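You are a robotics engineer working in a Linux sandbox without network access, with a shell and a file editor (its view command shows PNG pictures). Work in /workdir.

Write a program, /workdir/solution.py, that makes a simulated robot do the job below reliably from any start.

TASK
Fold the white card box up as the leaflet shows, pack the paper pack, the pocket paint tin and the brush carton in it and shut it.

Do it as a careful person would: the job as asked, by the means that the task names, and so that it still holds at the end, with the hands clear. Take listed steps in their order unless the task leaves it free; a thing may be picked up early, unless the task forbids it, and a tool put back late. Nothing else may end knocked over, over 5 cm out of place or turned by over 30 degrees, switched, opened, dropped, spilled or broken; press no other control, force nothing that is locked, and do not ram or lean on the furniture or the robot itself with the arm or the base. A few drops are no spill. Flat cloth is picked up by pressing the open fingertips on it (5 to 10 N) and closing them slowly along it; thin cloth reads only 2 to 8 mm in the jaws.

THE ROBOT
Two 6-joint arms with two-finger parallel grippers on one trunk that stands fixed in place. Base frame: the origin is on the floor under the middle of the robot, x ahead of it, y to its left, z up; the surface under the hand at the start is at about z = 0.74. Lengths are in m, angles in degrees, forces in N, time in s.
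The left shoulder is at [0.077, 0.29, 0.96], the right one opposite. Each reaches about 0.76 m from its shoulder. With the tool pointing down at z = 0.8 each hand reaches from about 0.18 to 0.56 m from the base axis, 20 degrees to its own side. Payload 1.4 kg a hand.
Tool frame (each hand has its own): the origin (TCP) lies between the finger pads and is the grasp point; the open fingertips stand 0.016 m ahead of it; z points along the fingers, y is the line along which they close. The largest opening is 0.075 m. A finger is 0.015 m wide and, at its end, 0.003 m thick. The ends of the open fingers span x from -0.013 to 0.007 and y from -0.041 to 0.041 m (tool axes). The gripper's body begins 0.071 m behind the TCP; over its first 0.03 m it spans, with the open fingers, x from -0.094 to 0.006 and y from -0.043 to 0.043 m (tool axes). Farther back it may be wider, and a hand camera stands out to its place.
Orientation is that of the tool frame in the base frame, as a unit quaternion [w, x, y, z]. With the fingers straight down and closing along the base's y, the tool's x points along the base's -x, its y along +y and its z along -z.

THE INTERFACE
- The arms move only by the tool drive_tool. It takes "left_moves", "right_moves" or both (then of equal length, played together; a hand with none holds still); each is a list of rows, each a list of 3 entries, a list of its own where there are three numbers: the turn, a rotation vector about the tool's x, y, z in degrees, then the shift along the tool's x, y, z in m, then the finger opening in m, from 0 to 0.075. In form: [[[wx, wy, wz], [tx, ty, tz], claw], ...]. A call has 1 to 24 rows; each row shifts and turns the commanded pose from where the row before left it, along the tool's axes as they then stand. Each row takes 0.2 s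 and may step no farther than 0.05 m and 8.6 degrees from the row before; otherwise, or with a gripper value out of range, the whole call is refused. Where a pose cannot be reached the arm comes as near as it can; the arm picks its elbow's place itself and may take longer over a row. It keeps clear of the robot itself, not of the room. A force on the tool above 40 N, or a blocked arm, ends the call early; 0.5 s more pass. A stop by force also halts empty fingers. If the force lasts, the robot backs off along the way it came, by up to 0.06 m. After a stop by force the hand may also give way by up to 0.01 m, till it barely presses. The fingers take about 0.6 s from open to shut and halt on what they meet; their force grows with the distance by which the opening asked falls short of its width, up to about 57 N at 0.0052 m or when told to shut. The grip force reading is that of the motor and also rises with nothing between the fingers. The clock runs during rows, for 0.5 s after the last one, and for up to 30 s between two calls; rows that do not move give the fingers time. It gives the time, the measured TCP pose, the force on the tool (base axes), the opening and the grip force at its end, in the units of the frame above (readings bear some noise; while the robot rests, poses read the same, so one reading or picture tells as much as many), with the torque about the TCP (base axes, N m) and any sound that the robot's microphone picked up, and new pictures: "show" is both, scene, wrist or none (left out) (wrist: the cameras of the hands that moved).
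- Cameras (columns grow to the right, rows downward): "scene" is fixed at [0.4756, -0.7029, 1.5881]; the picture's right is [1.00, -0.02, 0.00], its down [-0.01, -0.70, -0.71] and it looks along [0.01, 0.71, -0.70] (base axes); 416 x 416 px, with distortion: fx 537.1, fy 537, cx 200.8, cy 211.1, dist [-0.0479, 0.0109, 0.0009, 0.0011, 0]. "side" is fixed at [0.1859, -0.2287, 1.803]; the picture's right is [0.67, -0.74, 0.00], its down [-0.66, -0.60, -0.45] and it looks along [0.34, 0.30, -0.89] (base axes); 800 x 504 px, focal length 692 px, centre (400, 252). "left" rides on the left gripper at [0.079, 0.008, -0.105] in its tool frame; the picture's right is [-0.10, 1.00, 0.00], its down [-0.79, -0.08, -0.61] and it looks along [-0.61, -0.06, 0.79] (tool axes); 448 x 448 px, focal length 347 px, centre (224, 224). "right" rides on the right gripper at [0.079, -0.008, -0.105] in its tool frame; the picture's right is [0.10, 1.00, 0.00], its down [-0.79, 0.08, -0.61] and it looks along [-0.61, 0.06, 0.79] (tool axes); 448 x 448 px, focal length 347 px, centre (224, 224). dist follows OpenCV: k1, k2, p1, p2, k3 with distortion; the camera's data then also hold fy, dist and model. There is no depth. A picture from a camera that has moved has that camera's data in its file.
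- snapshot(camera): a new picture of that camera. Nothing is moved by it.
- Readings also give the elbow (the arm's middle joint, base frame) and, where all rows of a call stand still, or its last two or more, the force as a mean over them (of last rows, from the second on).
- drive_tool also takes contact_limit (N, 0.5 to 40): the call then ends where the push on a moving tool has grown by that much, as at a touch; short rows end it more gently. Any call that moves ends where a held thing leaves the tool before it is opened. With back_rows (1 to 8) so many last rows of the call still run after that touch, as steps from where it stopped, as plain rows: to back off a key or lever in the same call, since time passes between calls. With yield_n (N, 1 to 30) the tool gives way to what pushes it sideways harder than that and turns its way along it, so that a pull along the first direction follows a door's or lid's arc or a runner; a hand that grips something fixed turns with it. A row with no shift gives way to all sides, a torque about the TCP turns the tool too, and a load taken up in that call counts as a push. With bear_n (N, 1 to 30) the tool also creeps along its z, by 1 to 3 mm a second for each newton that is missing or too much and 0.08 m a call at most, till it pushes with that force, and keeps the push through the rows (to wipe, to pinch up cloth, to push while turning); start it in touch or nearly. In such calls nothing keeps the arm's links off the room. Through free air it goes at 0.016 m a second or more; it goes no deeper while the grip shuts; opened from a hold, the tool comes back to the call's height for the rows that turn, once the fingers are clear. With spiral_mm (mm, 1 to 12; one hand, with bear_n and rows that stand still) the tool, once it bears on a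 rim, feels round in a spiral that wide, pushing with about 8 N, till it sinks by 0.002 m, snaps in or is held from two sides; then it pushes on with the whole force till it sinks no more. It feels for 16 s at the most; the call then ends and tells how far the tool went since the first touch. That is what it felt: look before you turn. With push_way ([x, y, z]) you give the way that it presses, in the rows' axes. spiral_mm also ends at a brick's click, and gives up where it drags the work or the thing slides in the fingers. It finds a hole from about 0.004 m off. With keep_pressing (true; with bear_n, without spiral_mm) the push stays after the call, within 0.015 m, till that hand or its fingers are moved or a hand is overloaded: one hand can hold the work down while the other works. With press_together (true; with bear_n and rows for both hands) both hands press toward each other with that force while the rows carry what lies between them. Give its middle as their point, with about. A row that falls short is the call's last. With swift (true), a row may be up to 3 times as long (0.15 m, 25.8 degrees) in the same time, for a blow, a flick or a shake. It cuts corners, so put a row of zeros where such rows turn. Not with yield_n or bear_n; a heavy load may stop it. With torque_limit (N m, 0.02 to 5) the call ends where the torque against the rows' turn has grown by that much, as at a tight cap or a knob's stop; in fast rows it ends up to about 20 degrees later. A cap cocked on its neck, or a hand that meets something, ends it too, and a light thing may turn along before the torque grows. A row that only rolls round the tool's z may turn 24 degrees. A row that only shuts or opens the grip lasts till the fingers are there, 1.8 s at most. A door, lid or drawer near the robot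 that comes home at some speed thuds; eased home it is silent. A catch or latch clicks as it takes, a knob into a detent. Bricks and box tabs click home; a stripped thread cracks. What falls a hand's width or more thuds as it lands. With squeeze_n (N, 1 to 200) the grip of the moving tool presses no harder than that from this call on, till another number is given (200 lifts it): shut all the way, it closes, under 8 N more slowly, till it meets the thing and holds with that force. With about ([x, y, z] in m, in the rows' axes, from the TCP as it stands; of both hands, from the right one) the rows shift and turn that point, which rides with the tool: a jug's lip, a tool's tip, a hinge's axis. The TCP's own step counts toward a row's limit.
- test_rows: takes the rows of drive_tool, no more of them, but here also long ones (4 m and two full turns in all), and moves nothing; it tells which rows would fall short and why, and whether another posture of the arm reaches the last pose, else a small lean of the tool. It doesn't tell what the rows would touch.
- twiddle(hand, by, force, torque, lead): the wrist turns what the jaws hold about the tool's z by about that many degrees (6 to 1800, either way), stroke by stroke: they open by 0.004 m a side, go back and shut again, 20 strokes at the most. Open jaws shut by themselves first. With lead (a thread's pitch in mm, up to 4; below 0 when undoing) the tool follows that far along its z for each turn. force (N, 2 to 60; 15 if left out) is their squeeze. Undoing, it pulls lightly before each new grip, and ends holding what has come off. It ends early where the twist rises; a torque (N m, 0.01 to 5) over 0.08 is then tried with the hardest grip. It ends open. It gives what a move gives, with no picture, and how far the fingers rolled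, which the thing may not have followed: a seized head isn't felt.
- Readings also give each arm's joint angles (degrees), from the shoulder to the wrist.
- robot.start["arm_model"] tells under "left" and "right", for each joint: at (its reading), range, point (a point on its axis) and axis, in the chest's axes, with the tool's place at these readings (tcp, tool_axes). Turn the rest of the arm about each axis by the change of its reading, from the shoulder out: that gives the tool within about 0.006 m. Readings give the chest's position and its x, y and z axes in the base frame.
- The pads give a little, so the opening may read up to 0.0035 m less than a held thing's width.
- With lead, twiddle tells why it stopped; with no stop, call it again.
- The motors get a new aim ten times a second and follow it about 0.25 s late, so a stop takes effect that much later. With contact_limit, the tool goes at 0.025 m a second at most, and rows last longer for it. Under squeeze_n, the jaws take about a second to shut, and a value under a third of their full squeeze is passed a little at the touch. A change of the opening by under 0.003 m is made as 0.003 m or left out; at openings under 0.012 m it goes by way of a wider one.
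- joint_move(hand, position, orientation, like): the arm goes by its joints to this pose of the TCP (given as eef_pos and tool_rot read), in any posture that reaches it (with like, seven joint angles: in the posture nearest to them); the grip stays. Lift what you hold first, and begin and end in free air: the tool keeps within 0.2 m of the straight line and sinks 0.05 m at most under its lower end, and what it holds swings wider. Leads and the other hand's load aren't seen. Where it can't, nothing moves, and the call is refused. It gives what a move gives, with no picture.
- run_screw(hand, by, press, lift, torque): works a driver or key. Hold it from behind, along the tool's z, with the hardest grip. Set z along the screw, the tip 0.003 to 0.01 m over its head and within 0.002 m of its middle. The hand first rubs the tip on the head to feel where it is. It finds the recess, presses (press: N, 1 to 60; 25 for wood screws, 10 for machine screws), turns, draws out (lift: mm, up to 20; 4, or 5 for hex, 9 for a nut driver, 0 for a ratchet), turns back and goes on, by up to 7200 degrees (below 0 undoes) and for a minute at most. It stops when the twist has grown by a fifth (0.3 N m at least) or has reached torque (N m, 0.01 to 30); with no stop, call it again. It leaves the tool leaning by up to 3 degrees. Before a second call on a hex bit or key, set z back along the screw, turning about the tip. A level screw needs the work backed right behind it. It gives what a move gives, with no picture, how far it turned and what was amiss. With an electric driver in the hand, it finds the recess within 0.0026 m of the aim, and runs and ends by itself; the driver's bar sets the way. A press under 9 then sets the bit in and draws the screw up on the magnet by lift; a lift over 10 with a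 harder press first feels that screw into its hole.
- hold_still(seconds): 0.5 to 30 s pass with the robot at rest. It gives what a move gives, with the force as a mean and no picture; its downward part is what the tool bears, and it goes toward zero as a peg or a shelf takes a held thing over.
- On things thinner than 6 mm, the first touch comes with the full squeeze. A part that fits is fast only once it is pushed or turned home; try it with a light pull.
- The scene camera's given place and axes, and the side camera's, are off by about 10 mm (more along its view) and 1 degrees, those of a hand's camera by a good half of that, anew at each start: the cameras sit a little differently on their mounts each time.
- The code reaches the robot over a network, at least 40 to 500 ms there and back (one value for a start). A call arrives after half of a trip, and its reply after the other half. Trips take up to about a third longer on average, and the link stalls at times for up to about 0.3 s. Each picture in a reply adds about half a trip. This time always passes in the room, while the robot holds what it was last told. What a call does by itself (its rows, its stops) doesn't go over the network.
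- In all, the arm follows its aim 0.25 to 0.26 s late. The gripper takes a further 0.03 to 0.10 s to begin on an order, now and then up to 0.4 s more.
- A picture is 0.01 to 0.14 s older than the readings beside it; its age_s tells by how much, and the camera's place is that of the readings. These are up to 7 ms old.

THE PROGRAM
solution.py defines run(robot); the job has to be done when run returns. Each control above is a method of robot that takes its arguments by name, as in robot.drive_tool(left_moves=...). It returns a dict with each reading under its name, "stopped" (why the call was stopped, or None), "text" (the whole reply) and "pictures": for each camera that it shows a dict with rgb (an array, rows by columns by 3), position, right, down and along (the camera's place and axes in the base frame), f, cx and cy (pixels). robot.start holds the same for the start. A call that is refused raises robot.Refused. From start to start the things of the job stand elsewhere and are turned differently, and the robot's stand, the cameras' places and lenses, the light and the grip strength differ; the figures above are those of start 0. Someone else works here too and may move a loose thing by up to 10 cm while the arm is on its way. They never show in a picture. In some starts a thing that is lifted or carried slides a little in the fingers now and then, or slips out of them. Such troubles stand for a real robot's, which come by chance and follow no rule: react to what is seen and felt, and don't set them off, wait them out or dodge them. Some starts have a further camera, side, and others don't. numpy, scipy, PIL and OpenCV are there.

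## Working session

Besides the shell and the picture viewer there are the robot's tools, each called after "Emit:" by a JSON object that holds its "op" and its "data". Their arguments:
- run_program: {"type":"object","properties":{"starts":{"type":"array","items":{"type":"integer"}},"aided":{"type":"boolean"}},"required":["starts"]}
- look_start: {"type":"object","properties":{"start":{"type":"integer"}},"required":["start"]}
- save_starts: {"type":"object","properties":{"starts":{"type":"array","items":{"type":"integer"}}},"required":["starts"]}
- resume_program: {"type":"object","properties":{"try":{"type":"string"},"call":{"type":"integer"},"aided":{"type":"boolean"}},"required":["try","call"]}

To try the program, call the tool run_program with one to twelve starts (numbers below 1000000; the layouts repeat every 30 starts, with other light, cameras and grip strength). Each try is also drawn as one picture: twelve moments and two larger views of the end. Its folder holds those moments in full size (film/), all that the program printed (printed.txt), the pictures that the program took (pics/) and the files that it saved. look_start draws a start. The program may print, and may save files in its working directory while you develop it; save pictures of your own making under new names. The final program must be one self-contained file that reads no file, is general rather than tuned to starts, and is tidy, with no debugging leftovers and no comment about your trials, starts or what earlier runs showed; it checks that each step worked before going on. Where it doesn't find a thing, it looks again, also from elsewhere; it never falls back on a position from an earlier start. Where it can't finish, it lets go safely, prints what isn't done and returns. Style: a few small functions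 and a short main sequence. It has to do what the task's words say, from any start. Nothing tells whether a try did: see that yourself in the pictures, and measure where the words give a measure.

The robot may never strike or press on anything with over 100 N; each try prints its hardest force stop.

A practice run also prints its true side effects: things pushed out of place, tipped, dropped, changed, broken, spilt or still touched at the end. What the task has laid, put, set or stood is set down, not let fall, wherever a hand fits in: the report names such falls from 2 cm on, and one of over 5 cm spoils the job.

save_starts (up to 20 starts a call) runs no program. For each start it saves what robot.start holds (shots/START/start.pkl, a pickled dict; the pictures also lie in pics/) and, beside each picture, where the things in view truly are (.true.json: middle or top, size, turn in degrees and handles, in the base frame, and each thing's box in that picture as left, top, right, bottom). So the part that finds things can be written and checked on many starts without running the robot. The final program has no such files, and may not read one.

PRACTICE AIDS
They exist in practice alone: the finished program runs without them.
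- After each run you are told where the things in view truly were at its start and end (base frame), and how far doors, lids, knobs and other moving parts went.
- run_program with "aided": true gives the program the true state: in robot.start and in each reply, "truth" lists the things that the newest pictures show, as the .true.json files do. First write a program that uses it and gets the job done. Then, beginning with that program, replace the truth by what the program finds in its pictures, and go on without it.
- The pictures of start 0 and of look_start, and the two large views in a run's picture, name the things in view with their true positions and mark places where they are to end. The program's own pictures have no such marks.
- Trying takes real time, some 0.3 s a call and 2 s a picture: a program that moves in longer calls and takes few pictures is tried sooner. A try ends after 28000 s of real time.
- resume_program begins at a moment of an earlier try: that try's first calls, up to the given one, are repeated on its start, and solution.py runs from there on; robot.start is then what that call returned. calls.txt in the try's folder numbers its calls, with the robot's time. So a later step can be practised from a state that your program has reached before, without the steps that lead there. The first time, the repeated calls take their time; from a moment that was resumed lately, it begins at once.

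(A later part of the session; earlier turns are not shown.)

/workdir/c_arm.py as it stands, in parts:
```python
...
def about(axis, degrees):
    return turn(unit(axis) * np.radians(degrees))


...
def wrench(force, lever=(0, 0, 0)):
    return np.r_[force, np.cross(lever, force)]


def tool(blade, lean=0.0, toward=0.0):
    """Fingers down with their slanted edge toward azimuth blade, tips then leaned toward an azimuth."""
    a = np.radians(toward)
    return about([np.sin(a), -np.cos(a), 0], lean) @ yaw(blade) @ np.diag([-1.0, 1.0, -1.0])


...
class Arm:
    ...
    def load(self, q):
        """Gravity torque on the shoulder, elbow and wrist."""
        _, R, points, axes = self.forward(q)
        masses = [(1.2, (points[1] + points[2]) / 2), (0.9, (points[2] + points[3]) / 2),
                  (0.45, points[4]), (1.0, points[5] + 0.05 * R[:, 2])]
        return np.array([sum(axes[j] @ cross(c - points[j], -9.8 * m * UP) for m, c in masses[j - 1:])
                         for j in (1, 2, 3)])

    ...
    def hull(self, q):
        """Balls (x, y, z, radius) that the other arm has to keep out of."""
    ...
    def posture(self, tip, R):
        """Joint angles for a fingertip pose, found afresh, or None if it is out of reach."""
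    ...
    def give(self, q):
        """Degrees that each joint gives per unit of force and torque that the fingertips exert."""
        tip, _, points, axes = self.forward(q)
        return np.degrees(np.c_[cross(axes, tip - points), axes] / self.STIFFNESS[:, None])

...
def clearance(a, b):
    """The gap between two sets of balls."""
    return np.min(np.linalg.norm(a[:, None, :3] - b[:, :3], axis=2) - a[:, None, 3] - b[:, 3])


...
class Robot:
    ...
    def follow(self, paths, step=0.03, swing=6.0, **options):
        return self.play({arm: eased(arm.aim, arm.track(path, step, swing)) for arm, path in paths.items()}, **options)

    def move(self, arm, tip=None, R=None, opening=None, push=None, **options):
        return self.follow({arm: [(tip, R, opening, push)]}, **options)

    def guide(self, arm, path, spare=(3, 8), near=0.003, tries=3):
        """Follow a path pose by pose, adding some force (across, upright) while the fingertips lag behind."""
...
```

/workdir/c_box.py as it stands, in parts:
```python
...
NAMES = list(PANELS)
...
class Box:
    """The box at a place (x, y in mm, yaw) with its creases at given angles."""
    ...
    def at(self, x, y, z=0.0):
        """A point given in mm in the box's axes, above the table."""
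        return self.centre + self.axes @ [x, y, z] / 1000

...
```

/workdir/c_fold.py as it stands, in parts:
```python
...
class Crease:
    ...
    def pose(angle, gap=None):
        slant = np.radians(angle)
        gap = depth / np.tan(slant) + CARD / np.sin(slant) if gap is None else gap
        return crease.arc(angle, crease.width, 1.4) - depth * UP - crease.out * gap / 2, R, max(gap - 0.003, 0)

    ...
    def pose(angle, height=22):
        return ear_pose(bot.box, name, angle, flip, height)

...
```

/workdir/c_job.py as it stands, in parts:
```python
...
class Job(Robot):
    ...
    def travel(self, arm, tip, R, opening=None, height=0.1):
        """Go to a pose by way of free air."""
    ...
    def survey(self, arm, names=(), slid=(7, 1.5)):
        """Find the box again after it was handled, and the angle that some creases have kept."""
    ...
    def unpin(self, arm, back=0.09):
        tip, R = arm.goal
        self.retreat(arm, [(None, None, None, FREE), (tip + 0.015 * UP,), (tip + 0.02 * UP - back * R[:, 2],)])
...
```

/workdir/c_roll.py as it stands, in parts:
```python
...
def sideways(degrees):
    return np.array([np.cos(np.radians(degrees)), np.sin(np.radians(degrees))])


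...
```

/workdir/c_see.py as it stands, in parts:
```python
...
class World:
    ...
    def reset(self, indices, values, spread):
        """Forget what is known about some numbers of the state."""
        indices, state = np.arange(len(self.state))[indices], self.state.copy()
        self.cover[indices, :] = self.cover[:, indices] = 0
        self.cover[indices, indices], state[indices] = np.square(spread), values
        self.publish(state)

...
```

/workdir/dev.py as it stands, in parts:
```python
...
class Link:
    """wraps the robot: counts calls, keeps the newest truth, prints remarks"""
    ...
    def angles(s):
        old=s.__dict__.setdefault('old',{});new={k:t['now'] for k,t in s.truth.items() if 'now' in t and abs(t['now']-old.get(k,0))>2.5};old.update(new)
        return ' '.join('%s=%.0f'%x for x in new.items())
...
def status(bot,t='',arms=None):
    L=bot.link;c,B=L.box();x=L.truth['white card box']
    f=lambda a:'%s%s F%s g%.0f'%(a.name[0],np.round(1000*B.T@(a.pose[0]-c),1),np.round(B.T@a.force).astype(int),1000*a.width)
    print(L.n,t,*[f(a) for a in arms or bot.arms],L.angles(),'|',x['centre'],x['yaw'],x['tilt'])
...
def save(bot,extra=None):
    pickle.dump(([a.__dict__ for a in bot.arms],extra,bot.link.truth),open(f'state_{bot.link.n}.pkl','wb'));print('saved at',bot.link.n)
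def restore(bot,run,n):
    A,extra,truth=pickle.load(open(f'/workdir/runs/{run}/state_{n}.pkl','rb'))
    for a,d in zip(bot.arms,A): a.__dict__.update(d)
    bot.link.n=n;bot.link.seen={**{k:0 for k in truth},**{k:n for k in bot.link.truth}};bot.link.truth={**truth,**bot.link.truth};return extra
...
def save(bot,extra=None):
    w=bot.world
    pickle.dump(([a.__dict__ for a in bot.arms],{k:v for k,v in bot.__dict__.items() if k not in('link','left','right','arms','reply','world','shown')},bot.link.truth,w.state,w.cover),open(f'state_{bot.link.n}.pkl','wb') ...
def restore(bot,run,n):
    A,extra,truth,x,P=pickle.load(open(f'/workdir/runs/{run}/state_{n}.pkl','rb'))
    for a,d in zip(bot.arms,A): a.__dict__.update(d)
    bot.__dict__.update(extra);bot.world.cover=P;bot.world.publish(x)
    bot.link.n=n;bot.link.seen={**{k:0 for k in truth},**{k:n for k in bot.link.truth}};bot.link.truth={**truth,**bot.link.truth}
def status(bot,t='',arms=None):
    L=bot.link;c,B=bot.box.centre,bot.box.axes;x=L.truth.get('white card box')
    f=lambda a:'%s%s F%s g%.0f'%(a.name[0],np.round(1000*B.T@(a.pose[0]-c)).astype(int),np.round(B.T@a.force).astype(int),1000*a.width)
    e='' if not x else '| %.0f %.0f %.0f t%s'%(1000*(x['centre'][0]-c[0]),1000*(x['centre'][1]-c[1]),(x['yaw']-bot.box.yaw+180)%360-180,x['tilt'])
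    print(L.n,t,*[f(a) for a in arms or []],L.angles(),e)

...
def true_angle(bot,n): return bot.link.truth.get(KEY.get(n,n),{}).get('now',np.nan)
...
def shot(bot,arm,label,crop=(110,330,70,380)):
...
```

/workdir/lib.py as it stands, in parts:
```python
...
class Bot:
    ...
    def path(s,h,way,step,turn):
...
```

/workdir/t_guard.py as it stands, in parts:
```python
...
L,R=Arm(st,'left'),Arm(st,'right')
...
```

```bash
cd /workdir; ls runs/046_start18 runs/046_start18/film; cat runs/046_start18/printed.txt; ls v | head -50; cat start0/pics/000_scene.true.json 2>/dev/null | head -80
```

```text
runs/046_start18:
calls.txt
film
film.png
pics
printed.txt
shots.png
solution.py
state_387.pkl
state_394.pkl

runs/046_start18/film:
00_736s.png
01_736s.png
02_736s.png
03_776s.png
04_776s.png
05_776s.png
06_776s.png
07_776s.png
08_776s.png
09_791s.png
10_791s.png
11_791s.png
363 miss 2 2 extra 2 -0 gf0 r(-1,-64,71)F(1,4,2)g75  | 17 -2 -1 t0
364 miss -1 0 extra 1 -0 gf1 r(-1,-64,69)F(1,3,3)g65 front=82 | 17 -2 -1 t0
367 miss -3 -3 extra -1 -0 gf1 r(-0,-65,68)F(1,1,2)g55 LF=90 front=87 RF=89 | 17 -2 -1 t0
370 miss -0 -1 extra -2 0 gf1 r(2,-70,62)F(0,1,1)g45 LF=87 front=83 | 17 -2 -1 t0
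374 miss -3 -2 extra -3 1 gf1 r(2,-68,54)F(-1,0,-4)g46 inner=74 | 17 -2 -1 t0
377 miss -1 -5 extra -1 -2 gf3 r(1,-71,50)F(1,3,-14)g46 LF=91 inner=80 | 17 -2 -1 t0
380 miss -9 -8 extra -2 -4 gf4 r(3,-66,46)F(1,-1,-19)g42 L=78 LF=105 front=93 inner=83 R=78 RF=103 | 17 -2 -1 t0
383 miss -10 -13 extra -3 -8 gf4 r(2,-66,43)F(1,-2,-28)g37 top=9 inner=87 | 17 -2 -1 t0
386 miss -3 22 extra -3 -4 gf1 r(2,-74,2)F(1,-4,-19)g28 L=87 LF=90 top=38 inner=124 R=87 RF=90 | 17 -3 -1 t0
saved at 387
390 miss -4 16 extra -3 8 gf6 r(1,-72,6)F(-2,-1,-1)g19 top=44 | 17 -7 -1 t0
393 miss 2 11 extra -3 8 gf30 r(-4,-78,11)F(-2,-1,5)g12 top=56 | 14 -9 -3 t2
saved at 394
F.pkl
a.png
b.png
c.png
tmpl.png
```

View /workdir/start0/pics/000_side.png

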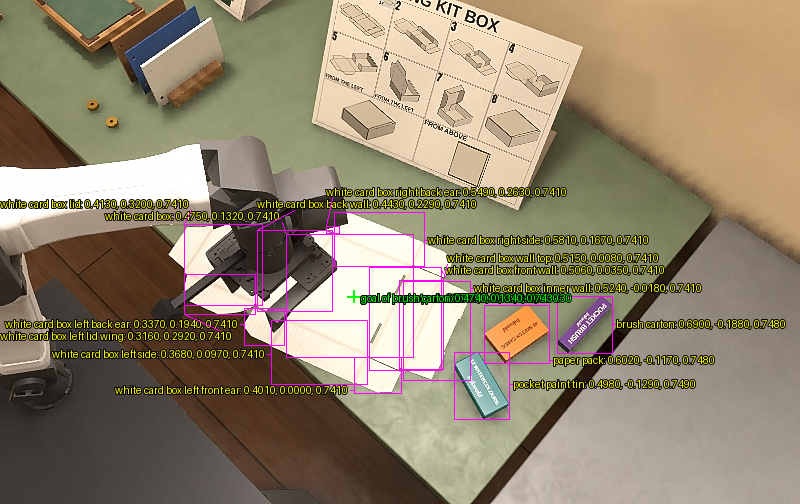

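```bash
cd /workdir; cat runs/046_start18/solution.py; cat runs/047_start18/solution.py; cat runs/047_start18/printed.txt; tail -5 runs/046_start18/calls.txt | cut -c1-300
```

```text
import sys; sys.path.insert(0,'/workdir')
from c_roll import *
from dev import *
def run(robot):
    bot=Job(Link(robot));L,R=bot.arms;w=bot.world
    restore(bot,'045_start18',360);bot.link.angles();bot.tilt=10
    roll_rest(bot)
    save(bot)
import sys; sys.path.insert(0,'/workdir')
from c_roll import *
from dev import *
def run(robot):
    bot=Job(Link(robot));L,R=bot.arms;w=bot.world
    restore(bot,'046_start18',394);bot.link.angles()
    def go(y,z,lean,op,fy,fz,t='',**k):
        tip,Q,_,push=front_path(bot.box,10,[[y,z,lean,0,fy,fz]])[0]
        bot.move(R,tip,Q,op/1000,push,step=0.008,swing=4,**k)
        status(bot,t+' gf%.0f %s'%(R.grip,[true_angle(bot,n) for n in('front','top','inner')]),[R])
    go(-80,10,2,0,0,-3,'full')
    go(-80,25,2,16,2,0,'open')
    go(-80,35,2,16,2,0,'up')
    go(-80,35,2,0,1,0,'sq25',squeeze_n=25)
    go(-80,33,2,0,1,-15)
    go(-80,31,2,0,1,-30)
    go(-80,33,2,0,1,0)
    go(-80,33,2,0,1,0,'sq15',squeeze_n=15)
    go(-80,28,2,0,1,-30)
    go(-80,20,2,0,1,0)
    shot(bot,R,'');shot(bot,'side','');
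395 full gf55 [90.5, 58.5, 120.9] r(-3,-79,6)F(0,0,-6)g9 top=58 | 14 -9 -3 t0
396 open gf2 [90.0, 49.4, 119.3] r(-1,-74,22)F(1,2,-0)g16 top=49 | 13 -9 -3 t0
397 up gf4 [89.8, 45.5, 117.9] r(-1,-75,34)F(1,2,-2)g16 top=46 inner=118 | 13 -9 -3 t0
398 sq25 gf24 [90.6, 53.2, 123.1] r(-1,-77,34)F(1,2,-2)g9 top=53 inner=123 | 13 -9 -3 t0
399  gf38 [90.6, 57.3, 121.7] r(-2,-79,29)F(1,4,-28)g8 top=57 | 13 -9 -3 t0
400  gf38 [90.5, 58.3, 120.9] r(-5,-83,19)F(0,1,-35)g8  | 13 -9 -3 t0
401  gf39 [90.5, 59.1, 120.3] r(-1,-79,31)F(1,2,-5)g8 inner=120 | 13 -9 -3 t0
402 sq15 gf38 [90.5, 59.2, 120.2] r(-1,-79,32)F(1,2,-5)g8  | 13 -9 -3 t0
403  gf39 [90.5, 59.3, 120.1] r(-6,-83,18)F(0,1,-33)g8  | 13 -9 -3 t0
404  gf39 [90.5, 59.4, 120.1] r(-1,-78,30)F(1,3,-9)g8  | 13 -9 -3 t0
390 787.8 s drive_tool
391 789.1 s drive_tool
392 790.0 s drive_tool
393 790.8 s drive_tool
394 790.9 s snapshot
```

View /workdir/runs/046_start18/shots.png

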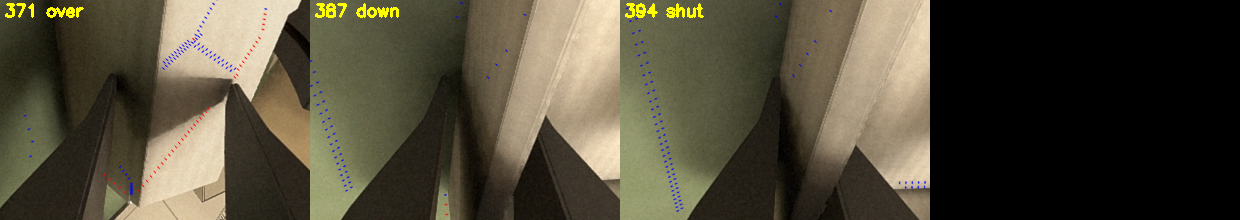

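```bash
cd /workdir; grep -l "inner=" runs/*/printed.txt | tr '\n' ' '; echo; for r in 040 041 042 043; do echo == $r; grep -E "inner|top" runs/${r}_start18/printed.txt | cut -c1-200 | head -24; done
```

```text
runs/039_start18/printed.txt runs/042_start18/printed.txt runs/043_start18/printed.txt runs/044_start18/printed.txt runs/045_start18/printed.txt runs/046_start18/printed.txt runs/047_start18/printed.txt runs/051_start18/printed.txt 
== 040
  STOP 265 stopped in row 17 (left hand): the arm was blocked (hand on the other arm); the commanded pose is now the measured one
== 041
== 042
275 ear l(87,-110,22)F(0,-1,-4)g2 front=-3 top=-2 inner=4 R=90 | 18 0 -1 t1
277 turned l(67,-62,24)F(0,2,-0)g2 front=2 inner=1 R=83 RF=124 | 30 -6 -5 t1
305 see top -1/2 inner 14/9 at 364 192 -7 
313 see top -2/4 inner 19/14 at 374 209 -8 
321 see top -1/3 inner 23/20 at 385 230 -10 [0.  0.8 1.  0.7]
329 see top -0/4 inner 36/32 at 395 241 -12 
332 pinched 25 gf14 l(3,-129,28)F(0,-0,-2)g2 L=77 LF=76 front=2 top=13 inner=72 | 25 -0 -2 t0
334 bent 150 l(12,-110,42)F(2,-1,-4)g3 LF=84 front=30 inner=107 R=87 RF=103 | 30 -4 -0 t0
339 see top 0/4 inner 78/63 at 406 236 -13 [0.  0.8 0.  0.7]
== 043
342 see top -0/4 inner 69/63 at 406 236 -13 
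345 pinched 30 gf55 l(-0,-128,28)F(1,0,0)g2 inner=71 | 19 0 -1 t0
349 see inner 68/63 at 387 187 -0 
359 scoop r(-5,-96,33)F(1,4,-2)g75 l(-2,35,3)F(-0,-3,-25)g0 front=13 inner=63 | 17 -2 -1 t0
365 roll r(-2,-71,56)F(0,5,5)g46 l(-1,39,3)F(-0,-3,-25)g0 L=77 LF=80 front=58 top=-16 inner=117 RF=80 | 17 5 -2 t0
369 roll r(-2,-60,47)F(1,6,-17)g46 l(-1,39,3)F(-0,-3,-25)g0 L=83 LF=104 front=73 top=-8 R=83 RF=103 | 17 5 -2 t0
```

```bash
cd /workdir; cat > solution.py <<'EOF'
import sys; sys.path.insert(0,'/workdir')
from c_roll import *
from dev import *
def run(robot):
    bot=Job(Link(robot));L,R=bot.arms;w=bot.world
    restore(bot,'046_start18',394);bot.link.angles()
    def go(y,z,lean,op,fy,fz,t='',tq=0,**k):
        box=bot.box
        Q=about(box.axes[:,0],lean)@box.axes@tool(0,10,0)
        push=wrench(box.axes@[0,fy,fz]);push[3:]=tq*box.axes[:,0]
        bot.follow({R:[(box.at(0,y,z),Q,op/1000,push)]*2},step=0.008,swing=4,**k)
        zz=box.axes.T@R.pose[1][:,2]
        status(bot,t+' lean%.0f gf%.0f %s'%(np.degrees(np.arctan2(zz[1],-zz[2])),R.grip,[true_angle(bot,n) for n in('front','top','inner')]),[R])
    go(-79,25,2,18,0,0,'open')
    go(-78,38,5,20,0,0,'up')
    go(-73,42,24,24,0,0,'lean')
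    go(-75,42,24,0,2,-5,'clamp')
    shot(bot,R,'')
    go(-77,40,12,0,2,-8)
    go(-79,40,0,0,0,-8)
    shot(bot,R,'')
    go(-81,40,-12,0,0,-12)
    go(-83,41,-22,0,0,-12)
    shot(bot,R,'')
    go(-79,40,0,0,0,-8)
    go(-79,40,0,14,0,0,'open')
    go(-79,15,0,14,0,0,'down')
    go(-79,15,0,0,0,-5,'clamp')
    shot(bot,R,'')
EOF
```

```text
(no output)
```

Emit:
{"op": "resume_program", "data": {"try": "046_start18", "call": 394, "aided": true}}

```text
start 18: the program ran to its end; ended at 808 s after 16 calls; force stops 1, the hardest at 52 N; side effects: kit box front is still touched; kit box inner is still touched; picture: runs/054_start18/film.png
truly, at the start (base frame, m): white card box middle [0.425, 0.082, 0.741], turned 0.0 degrees; paper pack middle [0.293, -0.107, 0.748], turned 147.0 degrees; white card box inside top [0.425, 0.083, 0.743], turned 0.0 degrees; pocket paint tin middle [0.311, -0.221, 0.749], turned -162.0 degrees; brush carton middle [0.585, -0.137, 0.748], turned -134.0 degrees; white card box left side middle [0.313, 0.081, 0.741], turned to 0.0 degrees (shut 90.0, open 0.0); white card box left back ear middle [0.313, 0.182, 0.741], turned to 0.0 degrees (shut 90.0, open 0.0); white card box left front ear middle [0.313, -0.021, 0.741], turned to -0.0 degrees (shut 90.0, open 0.0); white card box back wall middle [0.424, 0.183, 0.741], turned to -0.0 degrees (shut 90.0, open 0.0); white card box front wall middle [0.425, -0.02, 0.741], turned to -0.0 degrees (shut 90.0, open 0.0); white card box wall top middle [0.425, -0.049, 0.741], turned to -0.0 degrees (shut 90.0, open 0.0); white card box left lid wing middle [0.323, 0.283, 0.741], turned to 0.0 degrees (shut 90.0, open 0.0); white card box inner wall middle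 [0.425, -0.077, 0.741], turned to -0.0 degrees (shut 90.0, open 0.0); white card box lid middle [0.424, 0.28, 0.741], turned to 0.0 degrees (shut 90.0, open 0.0); white card box right side middle [0.536, 0.082, 0.741], turned to 0.0 degrees (shut 90.0, open 0.0); white card box right back ear middle [0.536, 0.183, 0.741], turned to 0.0 degrees (shut 90.0, open 0.0)
truly, at the end (base frame, m): white card box middle [0.394, 0.174, 0.742], turned 0.0 degrees; paper pack middle [0.293, -0.107, 0.748], turned 147.0 degrees; white card box inside top [0.394, 0.176, 0.743], turned 0.0 degrees; pocket paint tin middle [0.311, -0.221, 0.749], turned -162.0 degrees; brush carton middle [0.585, -0.137, 0.748], turned -134.0 degrees; white card box front wall middle [0.394, 0.097, 0.767], turned to 90.6 degrees (shut 90.0, open 0.0); white card box inner wall middle [0.394, 0.104, 0.77], turned to 121.9 degrees (shut 90.0, open 0.0); white card box wall top middle [0.394, 0.101, 0.793], turned to 57.5 degrees (shut 90.0, open 0.0); white card box left front ear middle [0.336, 0.101, 0.768], turned to 89.9 degrees (shut 90.0, open 0.0); white card box back wall middle [0.395, 0.276, 0.742], turned to -0.1 degrees (shut 90.0, open 0.0); white card box right back ear middle [0.456, 0.256, 0.768], turned to 70.4 degrees (shut 90.0, open 0.0); white card box right front ear middle [0.452, 0.1, 0.768], turned to 90.0 degrees (shut 90.0, open 0.0); white card box left back ear middle [0.335, 0.254, 0.768], turned to 77.0 degrees (shut 90.0, open 0.0); white card box right side middle [0.482, 0.173, 0.767], turned to 87.8 degrees (shut 90.0, open 0.0); white card box left side middle [0.307, 0.174, 0.767], turned to 87.8 degrees (shut 90.0, open 0.0); white card box lid middle [0.396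, 0.372, 0.746], turned to 4.0 degrees (shut 90.0, open 0.0)
truly, parts that move: white card box left side turns from 90 (shut) to 0 (open) degrees: 0 at the start, 0 to 87.8 on the way, 87.8 at the end; white card box left back ear turns from 90 (shut) to 0 (open) degrees: 0 at the start, 0 to 77.1 on the way, 77 at the end; white card box left front ear turns from 90 (shut) to 0 (open) degrees: -0 at the start, -0 to 90 on the way, 89.9 at the end; white card box back wall turns from 90 (shut) to 0 (open) degrees: -0 at the start, -0.1 to 4.5 on the way, -0.1 at the end; white card box front wall turns from 90 (shut) to 0 (open) degrees: -0 at the start, -0 to 90.6 on the way, 90.6 at the end; white card box wall top turns from 90 (shut) to 0 (open) degrees: -0 at the start, -0 to 59.8 on the way, 57.5 at the end; white card box left lid wing turns from 90 (shut) to 0 (open) degrees: 0 at the start, 0 to 0 on the way, 0 at the end; white card box inner wall turns from 90 (shut) to 0 (open) degrees: -0 at the start, -0 to 122.4 on the way, 121.9 at the end
395 open lean2 gf1 [89.9, 44.3, 119.2] r(-4,-75,25)F(1,0,-5)g18 top=44 | 13 -9 -3 t0
396 up lean5 gf2 [89.7, 43.3, 117.7] r(-1,-76,30)F(1,0,0)g18 inner=118 | 13 -9 -3 t0
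397 lean lean22 gf2 [86.9, 37.6, 102.0] r(-3,-76,39)F(1,1,1)g24 front=87 top=38 inner=102 | 13 -9 -3 t0
398 clamp lean22 gf55 [89.9, 40.6, 120.9] r(-5,-78,37)F(1,2,-2)g15 front=90 top=41 inner=121 | 13 -9 -3 t0
400  lean11 gf39 [90.3, 47.2, 122.4] r(-6,-78,35)F(1,3,-11)g11 top=47 | 13 -9 -3 t0
401  lean0 gf47 [90.6, 57.1, 121.8] r(-4,-78,34)F(1,0,-13)g8 top=57 | 13 -9 -3 t0
    unreachable right [50. 84. 20. 84. 97. 49.] 0.0883
    unreachable right [50. 84. 20. 87. 99. 50.] 0.1672
    unreachable right [ 51.  87.  20.  87. 101.  50.] 0.191
    unreachable right [ 51.  93.  20.  87. 103.  51.] 0.2099
    unreachable right [ 51.  90.  20.  87. 103.  51.] 0.2162
  ! 403 right hand out of reach, approached as far as the arm can: row 5 (row 5: the arm would meet the other arm; short by 0.027 m and 3.0 degrees)
403  lean-6 gf49 [90.5, 59.2, 120.3] r(-14,-89,11)F(-2,-4,-20)g8  | 13 -9 -3 t0
    unreachable right [ 51.  84.  20.  86. 100.  52.] 0.1502
    unreachable right [ 51.  88.  20.  87. 102.  52.] 0.1794
    unreachable right [ 52.  94.  20.  87. 104.  52.] 0.2024
    unreachable right [ 52.  97.  20.  87. 105.  53.] 0.2288
    unreachable right [ 53.  99.  20.  87. 107.  53.] 0.252
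    unreachable right [ 53. 101.  20.  87. 109.  53.] 0.2728
    unreachable right [ 53. 101.  20.  87. 109.  53.] 0.2728
  STOP 404 stopped in row 3 (right hand): the force on the tool passed its limit at 52 N (the readings are from after the stop); the commanded pose is now the measured one
404  lean-6 gf50 [90.5, 59.8, 119.7] r(-9,-86,21)F(-2,-5,-32)g9 top=60 | 13 -9 -3 t0
406  lean-1 gf48 [90.5, 58.8, 120.6] r(4,-82,36)F(-0,1,-6)g8  | 16 -12 -1 t1
407 open lean-0 gf4 [90.0, 47.7, 119.1] r(-3,-80,45)F(2,2,-6)g13 back=4 top=48 | 11 -12 -1 t5
408 down lean-1 gf3 [90.4, 55.3, 120.3] r(-8,-84,9)F(2,3,-13)g12 back=-0 top=55 | 7 -16 0 t0
409 clamp lean-1 gf55 [90.6, 57.3, 122.0] r(-9,-83,7)F(2,2,-15)g8  | 7 -14 0 t0
```

```bash
cd /workdir; cat > solution.py <<'EOF'
import sys; sys.path.insert(0,'/workdir')
from c_roll import *
from dev import *
def run(robot):
    bot=Job(Link(robot));L,R=bot.arms;w=bot.world
    restore(bot,'046_start18',394);bot.link.angles()
    w.reset(w.PLACE,w.state[w.PLACE]+[12,-5,-2],[2,2,1])
    box=bot.box
    ang=lambda:[true_angle(bot,n) for n in('front','top','inner')]
    def go(x,y,z,tilt,op,t='',**k):
        Q=box.axes@tool(0,tilt,0)
        bot.follow({R:[(box.at(x,y,z),Q,op/1000,FREE)]*2},step=0.008,swing=4,**k)
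        status(bot,t+' gf%.0f %s'%(R.grip,ang()),[R])
    go(-12,-73,20,10,20,'open')
    go(-45,-73,20,26,20,'slide')
    go(-45,-73,20,26,0,'shut')
    bot.unpin(L,0.05)
    Q=box.axes@tool(90,30,-90)
    bot.follow({L:[(box.at(62,-20,90),Q)]},step=0.02)
    print(clearance(L.hull(L.q),R.hull(R.q)),clearance(L.hull(L.posture(box.at(62,-72,55),Q)),R.hull(R.q)))
    bot.follow({L:[(box.at(62,-72,75),Q)]},step=0.02)
    shot(bot,L,'over');shot(bot,R,'over')
    go(-45,-73,20,26,12,'loose')
    save(bot)
    for f in (5,15,22,28,34):
        bot.follow({L:[(box.at(62,-72,54),Q,None,wrench(-f*UP))]},step=0.006)
        status(bot,'press %d %s'%(f,ang()),[L])
    shot(bot,L,'pressed');shot(bot,R,'pressed')
    go(-45,-73,20,26,0,'shut')
    go(-45,-73,20,26,12,'loose')
EOF
```

```text
(no output)
```

Emit:
{"op": "resume_program", "data": {"try": "046_start18", "call": 394, "aided": true}}

```text
start 18: the program crashed; ended at 798 s after 7 calls; force stops 0; side effects: kit box is still touched; kit box front is still touched; kit box inner is still touched; picture: runs/055_start18/film.png
truly, at the start (base frame, m): white card box middle [0.425, 0.082, 0.741], turned 0.0 degrees; paper pack middle [0.293, -0.107, 0.748], turned 147.0 degrees; white card box inside top [0.425, 0.083, 0.743], turned 0.0 degrees; pocket paint tin middle [0.311, -0.221, 0.749], turned -162.0 degrees; brush carton middle [0.585, -0.137, 0.748], turned -134.0 degrees; white card box left side middle [0.313, 0.081, 0.741], turned to 0.0 degrees (shut 90.0, open 0.0); white card box left back ear middle [0.313, 0.182, 0.741], turned to 0.0 degrees (shut 90.0, open 0.0); white card box left front ear middle [0.313, -0.021, 0.741], turned to -0.0 degrees (shut 90.0, open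 0.0); white card box back wall middle [0.424, 0.183, 0.741], turned to -0.0 degrees (shut 90.0, open 0.0); white card box front wall middle [0.425, -0.02, 0.741], turned to -0.0 degrees (shut 90.0, open 0.0); white card box wall top middle [0.425, -0.049, 0.741], turned to -0.0 degrees (shut 90.0, open 0.0); white card box left lid wing middle [0.323, 0.283, 0.741], turned to 0.0 degrees (shut 90.0, open 0.0); white card box inner wall middle [0.425, -0.077, 0.741], turned to -0.0 degrees (shut 90.0, open 0.0); white card box lid middle [0.424, 0.28, 0.741], turned to 0.0 degrees (shut 90.0, open 0.0); white card box right side middle [0.536, 0.082, 0.741], turned to 0.0 degrees (shut 90.0, open 0.0); white card box right back ear middle [0.536, 0.183, 0.741], turned to 0.0 degrees (shut 90.0, open 0.0)
truly, at the end (base frame, m): white card box middle [0.4, 0.179, 0.741], turned -3.0 degrees; paper pack middle [0.293, -0.107, 0.748], turned 147.0 degrees; white card box inside top [0.4, 0.18, 0.743], turned -3.0 degrees; pocket paint tin middle [0.311, -0.221, 0.749], turned -162.0 degrees; brush carton middle [0.585, -0.137, 0.748], turned -134.0 degrees; white card box inner wall middle [0.396, 0.109, 0.77], turned to 122.1 degrees (shut 90.0, open 0.0); white card box front wall middle [0.396, 0.102, 0.767], turned to 90.6 degrees (shut 90.0, open 0.0); white card box wall top middle [0.396, 0.106, 0.793], turned to 57.2 degrees (shut 90.0, open 0.0); white card box left front ear middle [0.338, 0.109, 0.768], turned to 90.0 degrees (shut 90.0, open 0.0); white card box back wall middle [0.406, 0.28, 0.741], turned to 0.0 degrees (shut 90.0, open 0.0); white card box right front ear middle [0.454, 0.102, 0.768], turned to 90.0 degrees (shut 90.0, open 0.0); white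 card box right back ear middle [0.466, 0.258, 0.768], turned to 70.4 degrees (shut 90.0, open 0.0); white card box left back ear middle [0.344, 0.261, 0.768], turned to 77.1 degrees (shut 90.0, open 0.0); white card box right side middle [0.488, 0.174, 0.767], turned to 87.7 degrees (shut 90.0, open 0.0); white card box left side middle [0.313, 0.183, 0.767], turned to 87.7 degrees (shut 90.0, open 0.0); white card box lid middle [0.411, 0.377, 0.746], turned to 3.9 degrees (shut 90.0, open 0.0)
truly, parts that move: white card box left side turns from 90 (shut) to 0 (open) degrees: 0 at the start, 0 to 87.7 on the way, 87.7 at the end; white card box left back ear turns from 90 (shut) to 0 (open) degrees: 0 at the start, 0 to 77.1 on the way, 77.1 at the end; white card box left front ear turns from 90 (shut) to 0 (open) degrees: -0 at the start, -0 to 90 on the way, 90 at the end; white card box back wall turns from 90 (shut) to 0 (open) degrees: -0 at the start, -0 to 1.5 on the way, 0 at the end; white card box front wall turns from 90 (shut) to 0 (open) degrees: -0 at the start, -0 to 90.7 on the way, 90.6 at the end; white card box wall top turns from 90 (shut) to 0 (open) degrees: -0 at the start, -0 to 57.2 on the way, 57.2 at the end; white card box left lid wing turns from 90 (shut) to 0 (open) degrees: 0 at the start, 0 to 0 on the way, 0 at the end; white card box inner wall turns from 90 (shut) to 0 (open) degrees: -0 at the start, -0 to 124.2 on the way, 122.1 at the end
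395 open gf1 [89.6, 42.7, 116.8] r(-13,-69,26)F(1,1,-8)g20 top=43 inner=117 | 1 -4 -1 t0
  ! 396 right hand out of reach, approached as far as the arm can: row 3 (row 3: the arm would meet the other arm; short by 0.003 m and 1.0 degrees)
396 slide gf1 [89.8, 44.0, 117.8] r(-19,-69,25)F(6,7,-20)g20  | 1 -4 -1 t0
  ! 397 right hand out of reach, approached as far as the arm can: row 1 (row 1: the arm would meet the other arm; short by 0.009 m and 2.0 degrees)
397 shut gf52 [90.7, 54.6, 124.2] r(-19,-74,24)F(5,7,-17)g8 top=55 inner=124 | 1 -4 -1 t0
  ! 398 left hand out of reach, approached as far as the arm can: row 1 (row 1: the arm would meet the other arm; short by 0.033 m and 6.0 degrees)
  ! 399 left hand out of reach, approached as far as the arm can: row 1 (row 1: the arm would meet the other arm; short by 0.024 m and 1.0 degrees)
  ! 400 left hand out of reach, approached as far as the arm can: row 1 (row 1: the arm would meet the other arm; short by 0.024 m and 1.0 degrees)
  ! 401 left hand out of reach, approached as far as the arm can: row 1 (row 1: the arm would meet the other arm; short by 0.025 m and 1.0 degrees)
Traceback (most recent call last):
  File "solution.py", line 17, in run
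    bot.unpin(L,0.05)
    ~~~~~~~~~^^^^^^^^
  File "/workdir/c_job.py", line 91, in unpin
    self.retreat(arm, [(None, None, None, FREE), (tip + 0.015 * UP,), (tip + 0.02 * UP - back * R[:, 2],)])
    ~~~~~~~~~~~~^^^^^^^^^^^^^^^^^^^^^^^^^^^^^^^^^^^^^^^^^^^^^^^^^^^^^^^^^^^^^^^^^^^^^^^^^^^^^^^^^^^^^^^^^^^
  File "/workdir/c_arm.py", line 301, in retreat
    raise Failed(f"the {arm.name} hand does not come free")
c_arm.Failed: the left hand does not come free
```

```bash
cd /workdir; cat t_guard.py | head -40; cat > t_c.py <<'EOF'
import pickle,sys
from c_roll import *
from dev import *
start=pickle.load(open('shots/18/start.pkl','rb'))
class Lk: pass
l=Lk();l.start=start;l.truth={};l.seen={}
bot=Job(l);restore(bot,'046_start18',394);L,R=bot.arms;box=bot.box
def info(a,b):
    d=np.linalg.norm(a[:,None,:3]-b[:,:3],axis=2)-a[:,None,3]-b[:,3];i,j=np.unravel_index(d.argmin(),d.shape);return round(1000*d.min()),divmod(i,7),divmod(j,7)
print(np.round(box.axes.T@L.pose[1],2),1000*box.axes.T@(L.pose[0]-box.centre))
print(info(L.hull(L.q),R.hull(R.q)))
for x,t in((-5,10),(-10,13),(-15,16)):
    print(x,t,info(L.hull(L.q),R.hull(R.posture(box.at(x,-78,20),box.axes@tool(0,t,0)))))
EOF
python3 t_c.py
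```

```text
from c_arm import *
import pickle,glob
from scipy.optimize import least_squares
log,model,chest=pickle.load(open('runs/023_start18/guard.pkl','rb'))
st=pickle.load(open('shots/18/start.pkl','rb'))
L,R=Arm(st,'left'),Arm(st,'right')
D=[];free=[]
for pl,RL,path,text in log:
    m=re.search(r'\(row (\d+): the arm would meet the other arm; short by ([\d.]+) m',text)
    if 'left hand' in text: continue
    if m and int(m[1])>2:
        k=int(m[1])-2;s=min(float(m[2]),0.012)
        d=unit(path[0][0]-path[1][0]);p=path[k][0]+d*0.005
        D.append((L.posture(pl,RL),R.posture(p,path[k][1]),float(m[2])))
    elif 'every row' in text: free.append((L.posture(pl,RL),R.posture(*path[-1])))
D=[d for d in D if d[1] is not None]
print(len(D),len(free),np.percentile([d[2] for d in D],[5,25,50,75,95]))
F=[(L.forward(a),R.forward(b)) for a,b,_ in D]
pickle.dump(F,open('v/F.pkl','wb'))
print('tipdist',np.percentile([np.linalg.norm(a[0]-b[0]) for a,b in F],[0,5,25,50,75,95,100]).round(3))
t,Rr,P,A=F[0][0];print(((P-t)@Rr).round(3))
def seg(a,b,n=15):return np.linspace(a,b,n)
def dist(A,B):return np.linalg.norm(A[:,None]-B[None],axis=2).min()
for name,f in dict(tool=lambda a:seg(a[0]-a[1]@TIP,a[2][5]),tool4=lambda a:np.r_[seg(a[0]-a[1]@TIP,a[2][4]),seg(a[2][4],a[2][3]),seg(a[2][3],a[2][2])]).items():
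    print(name,np.percentile([dist(f(a),f(b)) for a,b in F],[0,5,25,50,75,95,100]).round(3))
FF=[(L.forward(a),R.forward(b)) for a,b in free if a is not None and b is not None]


def balls(x,F):
    T,Rr,P,A=[np.array(v) for v in zip(*F)]
    tl=lambda *v:T+Rr@np.array(v)
    u=np.linspace(0,1,9)[:,None]
    rod=lambda a,b:a[:,None]+(b-a)[:,None]*u
    j5=tl(-.046,0,-.182)
    w4=P[:,3]+A[:,3]*np.sum((j5-P[:,3])*A[:,3],1)[:,None];e=P[:,2]+A[:,2]*np.sum((j5-P[:,2])*A[:,2],1)[:,None];s=P[:,1]+A[:,1]*np.sum((j5-P[:,1])*A[:,1],1)[:,None]
    ends=[(tl(0,0,-.01),tl(-.03,0,-.08)),(tl(-.046,0,x[7]),j5),(j5+A[:,4]*x[8],j5+A[:,4]*x[9]),(j5+A[:,4]*x[10],w4),(w4,e),(e,s),(tl(0.03,0,-.13),tl(x[11],0,x[12]))]
    return np.concatenate([rod(*e) for e in ends],1),np.repeat(x[:7],9)
def gap(x,F,who=False):
    a,ra=balls(x,[f[0] for f in F]);b,rb=balls(x,[f[1] for f in F])
    G=(np.linalg.norm(a[:,:,None]-b[:,None],axis=3)-ra[:,None]-rb).reshape(len(a),-1)
[[-0.01  1.   -0.03]
 [ 0.9  -0.01 -0.43]
 [-0.43 -0.03 -0.9 ]] [-8.2157 30.4927  2.9957]
(34, (np.int64(1), np.int64(0)), (np.int64(1), np.int64(0)))
-5 10 (20, (np.int64(3), np.int64(6)), (np.int64(3), np.int64(0)))
-10 13 (21, (np.int64(3), np.int64(6)), (np.int64(3), np.int64(0)))
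-15 16 (21, (np.int64(1), np.int64(0)), (np.int64(1), np.int64(0)))
```

```bash
cd /workdir; cat > t_plan4.py <<'EOF'
import pickle,sys
from c_roll import *
from dev import *
start=pickle.load(open('shots/18/start.pkl','rb'))
class Lk: pass
l=Lk();l.start=start;l.truth={};l.seen={}
bot=Job(l);L,R=bot.arms
def hull(a,p,Q,f=(0,0,0)):
    q=a.posture(p,Q)
    if q is None: return None
    return np.r_[a.hull(q),a.hull(q+a.give(q)@wrench(f))]
def pose(box,x,tilt,y,z,lean,op,fy,fz):
    Q=about(box.axes[:,0],lean)@box.axes@tool(0,tilt,0)
    return box.at(x,*([y,z]+op/2*sideways(lean))),Q,box.axes@[0,fy,fz]
keys=[[-145,1,42,75,0,0],[-83,42,55,45,3,0],[-94,27,12,36,-1,-20],[-80,15,4,10,0,0]]
for place in ((385,190,0),(420,190,0),(385,190,-15),(385,190,15),(420,170,15)):
  box=Box(place,np.zeros(len(NAMES)));out=[]
  for xr,tilt in ((-35,18),(-35,26),(-35,34)):
    H=[hull(R,*pose(box,xr,tilt,*k)) for k in keys]
    if any(h is None for h in H): print(place,xr,tilt,'unreach');continue
    best=[]
    for blade,lean,toward in itertools.product((90,45,0),(25,35,45),(-90,-110,-130)):
        Q=box.axes@tool(blade,lean,toward)
        pin=hull(L,box.at(40,20,3),Q,-25*UP);hov=hull(L,box.at(62,-72,80),Q);pr=hull(L,box.at(62,-72,55),Q,-32*UP)
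        if pin is None or hov is None or pr is None: continue
        c=[min(clearance(pin,h) for h in H),clearance(hov,H[-1]),clearance(pr,H[-1])]
        best.append((round(1000*min(c)),blade,lean,toward,np.round(1000*np.array(c)).tolist()))
    print(place,xr,tilt,sorted(best)[::-1][:4])
EOF
python3 t_plan4.py
python3 - <<'EOF'
import json,glob,numpy as np
for s in range(30):
    f=sorted(glob.glob(f'/workdir/shots/{s}/pics/*.true.json'));T={}
    for g in f:
        d=json.load(open(g))
        for t in (d if isinstance(d,list) else d.get('things',[])): T[t['name']]=t
    o=[]
    for n in ('white card box','paper pack','pocket paint tin','brush carton'):
        t=T.get(n)
        o.append('%4.0f %4.0f %4.0f'%(1000*t['centre'][0],1000*t['centre'][1],t['yaw']) if t else '      ?       ')
    print(s,' | '.join(o),len(f))
EOF
```

```text
(385, 190, 0) -35 18 [(44, 90, 45, -110, [81.0, 44.0, 55.0]), (44, 90, 35, -130, [71.0, 44.0, 45.0]), (43, 90, 35, -110, [62.0, 43.0, 49.0]), (36, 90, 25, -110, [41.0, 39.0, 36.0])]
(385, 190, 0) -35 26 [(59, 90, 45, -110, [82.0, 59.0, 60.0]), (55, 90, 35, -110, [68.0, 59.0, 55.0]), (54, 90, 35, -130, [82.0, 59.0, 54.0]), (47, 90, 25, -130, [65.0, 58.0, 47.0])]
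(385, 190, 0) -35 34 [(64, 90, 45, -110, [82.0, 70.0, 64.0]), (64, 90, 35, -130, [82.0, 70.0, 64.0]), (64, 90, 25, -130, [70.0, 70.0, 64.0]), (58, 90, 35, -110, [69.0, 70.0, 58.0])]
(420, 190, 0) -35 18 [(44, 90, 45, -110, [81.0, 44.0, 54.0]), (43, 90, 35, -110, [62.0, 43.0, 45.0]), (29, 90, 25, -110, [41.0, 39.0, 29.0]), (23, 90, 25, -130, [49.0, 43.0, 23.0])]
(420, 190, 0) -35 26 [(57, 90, 45, -110, [82.0, 59.0, 57.0]), (51, 90, 35, -110, [68.0, 59.0, 51.0]), (40, 90, 25, -110, [50.0, 56.0, 40.0]), (33, 90, 25, -130, [65.0, 58.0, 33.0])]
(420, 190, 0) -35 34 [(58, 90, 45, -110, [82.0, 70.0, 58.0]), (53, 90, 35, -110, [68.0, 70.0, 53.0]), (44, 90, 25, -110, [50.0, 70.0, 44.0]), (43, 90, 25, -130, [69.0, 70.0, 43.0])]
(385, 190, -15) -35 18 [(36, 90, 45, -110, [82.0, 44.0, 36.0]), (33, 90, 35, -110, [62.0, 43.0, 33.0]), (25, 90, 25, -110, [41.0, 36.0, 25.0]), (21, 90, 45, -90, [61.0, 34.0, 21.0])]
(385, 190, -15) -35 26 [(42, 90, 45, -110, [81.0, 59.0, 42.0]), (42, 90, 35, -110, [73.0, 59.0, 42.0]), (37, 90, 25, -110, [55.0, 56.0, 37.0]), (30, 90, 25, -130, [65.0, 58.0, 30.0])]
(385, 190, -15) -35 34 [(56, 90, 35, -110, [74.0, 70.0, 56.0]), (55, 90, 25, -110, [56.0, 70.0, 55.0]), (47, 90, 45, -110, [72.0, 70.0, 47.0]), (46, 90, 25, -130, [72.0, 67.0, 46.0])]
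(385, 190, 15) -35 18 [(44, 90, 45, -110, [81.0, 44.0, 52.0]), (44, 90, 45, -130, [82.0, 44.0, 55.0]), (44, 90, 35, -130, [71.0, 44.0, 55.0]), (43, 90, 25, -130, [49.0, 43.0, 51.0])]
(385, 190, 15) -35 26 [(59, 90, 45, -130, [82.0, 59.0, 60.0]), (59, 90, 35, -130, [82.0, 59.0, 60.0]), (58, 90, 25, -130, [65.0, 58.0, 60.0]), (55, 90, 45, -110, [82.0, 59.0, 55.0])]
(385, 190, 15) -35 34 [(64, 90, 45, -130, [82.0, 70.0, 64.0]), (64, 90, 35, -130, [82.0, 70.0, 64.0]), (64, 90, 25, -130, [66.0, 70.0, 64.0]), (57, 90, 45, -110, [82.0, 70.0, 57.0])]
(420, 170, 15) -35 18 [(44, 90, 45, -110, [81.0, 44.0, 48.0]), (44, 90, 45, -130, [82.0, 44.0, 55.0]), (44, 90, 35, -130, [71.0, 44.0, 55.0]), (43, 90, 25, -130, [49.0, 43.0, 49.0])]
(420, 170, 15) -35 26 [(59, 90, 45, -130, [82.0, 59.0, 60.0]), (59, 90, 35, -130, [82.0, 59.0, 60.0]), (58, 90, 25, -130, [65.0, 58.0, 60.0]), (49, 90, 45, -110, [81.0, 59.0, 49.0])]
(420, 170, 15) -35 34 [(64, 90, 45, -130, [82.0, 70.0, 64.0]), (64, 90, 35, -130, [82.0, 70.0, 64.0]), (61, 90, 25, -130, [65.0, 70.0, 61.0]), (49, 90, 45, -110, [81.0, 70.0, 49.0])]
0  475  132   18 |  602 -117  168 |  498 -129 -110 |  690 -188  177 4
1  436  172    2 |  460 -147  -83 |  348 -154  -93 |  580 -144   17 4
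2  550  294   35 |  544  -12  -94 |  433   28  117 |  703  -62    9 4
3  448  217   25 |  453  -80   85 |  339  -91 -176 |  568  -48   17 4
4  435  203   10 |  315  -61 -128 |  247 -206  -55 |  450 -212 -170 4
5  391  192    7 |  422  -97  174 |  295  -16  -99 |  480   -9   22 4
6  404   84    2 |  381 -217  167 |  246 -172  -12 |  505 -221   44 4
7  442  291  141 |  483  -62  162 |  327 -148  128 |  609 -110   85 4
8  443  182   10 |  426  -94  -82 |  323  -41 -122 |  584  -65  116 4
9  425  239   24 |  473  -33 -101 |  459 -133 -178 |  588   -1   91 4
10  391  192  -25 |  427  -98 -151 |  300 -127 -124 |  561 -110  144 4
11  421  153  -10 |  460 -205  109 |  306 -154  -74 |  620  -94   22 4
12  342  115   -3 |  318 -156    8 |  545  -70  -37 |  427 -210  120 4
13  427  237   -1 |  522  -31   60 |  375  -78  -45 |  656  -29   82 4
14  503   72   23 |  725 -119 -118 |  460 -169  161 |  605 -227   26 4
15  421  216   12 |  533  -23  111 |  349 -106  116 |  568 -179 -114 4
16  461  295   -6 |  568   52  112 |  410  -63  175 |  525 -169  -87 4
17  520  152   15 |  694  -84  -22 |  362  -40  110 |  500 -109 -145 4
18  425   82    0 |  293 -107  147 |  311 -221 -162 |  585 -137 -134 4
19  344  161    6 |  638 -140  -94 |  470  -87 -112 |  314 -107  122 4
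20  508   93   24 |  612 -276 -148 |  476 -137  144 |  649 -147  102 4
21  487  139  -24 |  445 -105 -115 |  484 -224 -152 |  341 -138   56 4
22  505   28   20 |  567 -235  -63 |  429 -227  159 |  698 -277  180 4
23  468  126  -13 |  417 -144  -81 |  304 -169 -117 |  553 -114  -78 4
24  546  135   18 |  465 -123   62 |  410 -244    6 |  727 -155 -144 4
25  542  153   38 |  565 -253   -2 |  426 -149   88 |  580 -134  121 4
26  495  257    9 |  432  -96  -76 |  322  -67   36 |  595  -96 -162 4
27  498  180  -33 |  500  -81 -116 |  673  -99  -93 |  771 -177   28 4
28  457  154    5 |  413 -107 -107 |  316  -38  -77 |  527  -89 -153 4
29  401  173   13 |  446 -106  167 |  300 -116   -1 |  646  -85  -82 4
```

```bash
cd /workdir; cp c_roll.py v/c_roll_twohand.py; cat > c_roll.py <<'EOF'
from c_fold import *
from dev import shot, save

# ---------------------------------------------------------------- the rolled front wall


def sideways(degrees):
    return np.array([np.cos(np.radians(degrees)), np.sin(np.radians(degrees))])


def front_pose(box, tilt, y, z, lean, opening, *push):
    """The jaws across the front wall, with the outer fingertip at (y, z) and a push (y, z)."""
    R = about(box.axes[:, 0], lean) @ box.axes @ tool(0, tilt, 0)
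    return box.at(-35, *([y, z] + opening / 2 * sideways(lean))), R, opening / 1000, wrench(box.axes @ [0, *push])


def raising(box, tilt):
    """The outer finger gets under the front wall and swings it up."""
    start, keys = max(box["front"], 0), []
    for angle in np.linspace(start, 83, 10):
        along, normal = sideways(180 - angle), sideways(90 - angle)
        y, z = [-70.5, -5.6] + np.interp(angle, [0, 45], [57, 51]) * along - 1.4 * normal
        force = np.interp(angle - start, [0, 15], [0, 4]) * normal - 2 * along * (angle < 50)
        keys.append([min(y, -83), max(z, 0.5), np.interp(angle, [45, 83], [42, 54]), 75, *force])
    y, z = keys[0][:2]
    return [front_pose(box, tilt, *key) for key in [[y - 18, z + 25, 42, 75, 0, 0], [y - 15, z, 42, 75, 0, -1]] + keys]


def rolling(box, tilt):
    """The inner fingertip takes the inner wall over and down."""
    keys = [[-84, 42, 55, 60, 3, 0], [-84, 42, 55, 47, 2, 0], [-88, 36, 48, 45, 0, -4], [-94, 32, 35, 45, -2, -7],
            [-98, 30, 22, 42, -3, -8], [-98, 27, 12, 36, -3, -10], [-93, 22, 8, 28, -2, -8], [-86, 20, 6, 18, 0, -4]]
    return [front_pose(box, tilt, *key) for key in keys]


def roll_front(bot):
    left, right = bot.arms
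    tilt, R = 26, bot.box.axes @ tool(90, 35, -110)
    bot.pin(left, bot.box.at(35, 20, 2.8), R, bot.box.axes @ [0, -2, -22], 0.03)
    tip, Q = raising(bot.box, tilt)[0][:2]
    bot.travel(right, tip + 0.03 * UP, Q, OPEN, 0.1)
    bot.survey(right, ("front",))
    bot.follow({right: raising(bot.box, tilt)}, step=0.01)
    status(bot, 'raised', [right, left]); save(bot)
    bot.guide(right, rolling(bot.box, tilt), (5, 9)); shot(bot, right, 'down')
    bot.follow({right: [front_pose(bot.box, tilt, -76, 18, 2, 0, 0, -3)] * 3}, step=0.01)
    status(bot, 'clamped', [right, left]); save(bot)


def seat_front(bot):
    left, right = bot.arms
    box = bot.box
    R = box.axes @ tool(90, 35, -110)
    ang = lambda: [true_angle(bot, n) for n in ('front', 'top', 'inner')]
    y = (box.axes.T @ (right.pose[0] - box.centre))[1] * 1000
    bot.follow({left: [(None, None, None, FREE), (box.at(35, 20, 20),), (box.at(50, -10, 80),), (box.at(60, y, 80),)]}, step=0.02)
    shot(bot, left, 'over')
    bot.move(right, None, None, 0.012, FREE); status(bot, 'loose', [right])
    save(bot)
    for f in (5, 15, 22, 28, 34):
        bot.follow({left: [(box.at(60, y, 54), R, None, wrench(-f * UP))]}, step=0.006)
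        status(bot, 'press %d %s' % (f, ang()), [left])
    shot(bot, left, 'pressed'); shot(bot, right, 'pressed')
    bot.follow({right: [(None, None, 0.0)] * 3}); status(bot, 'shut %s' % ang(), [right])
    bot.follow({right: [(None, None, 0.012)] * 3}); status(bot, 'loose %s' % ang(), [right])
EOF
cat > solution.py <<'EOF'
import sys; sys.path.insert(0,'/workdir')
from c_roll import *
from dev import *
def run(robot):
    bot=Job(Link(robot));L,R=bot.arms;w=bot.world
    restore(bot,'043_start18',349);bot.link.angles()
    roll_front(bot)
    seat_front(bot)
EOF
```

```text
(no output)
```

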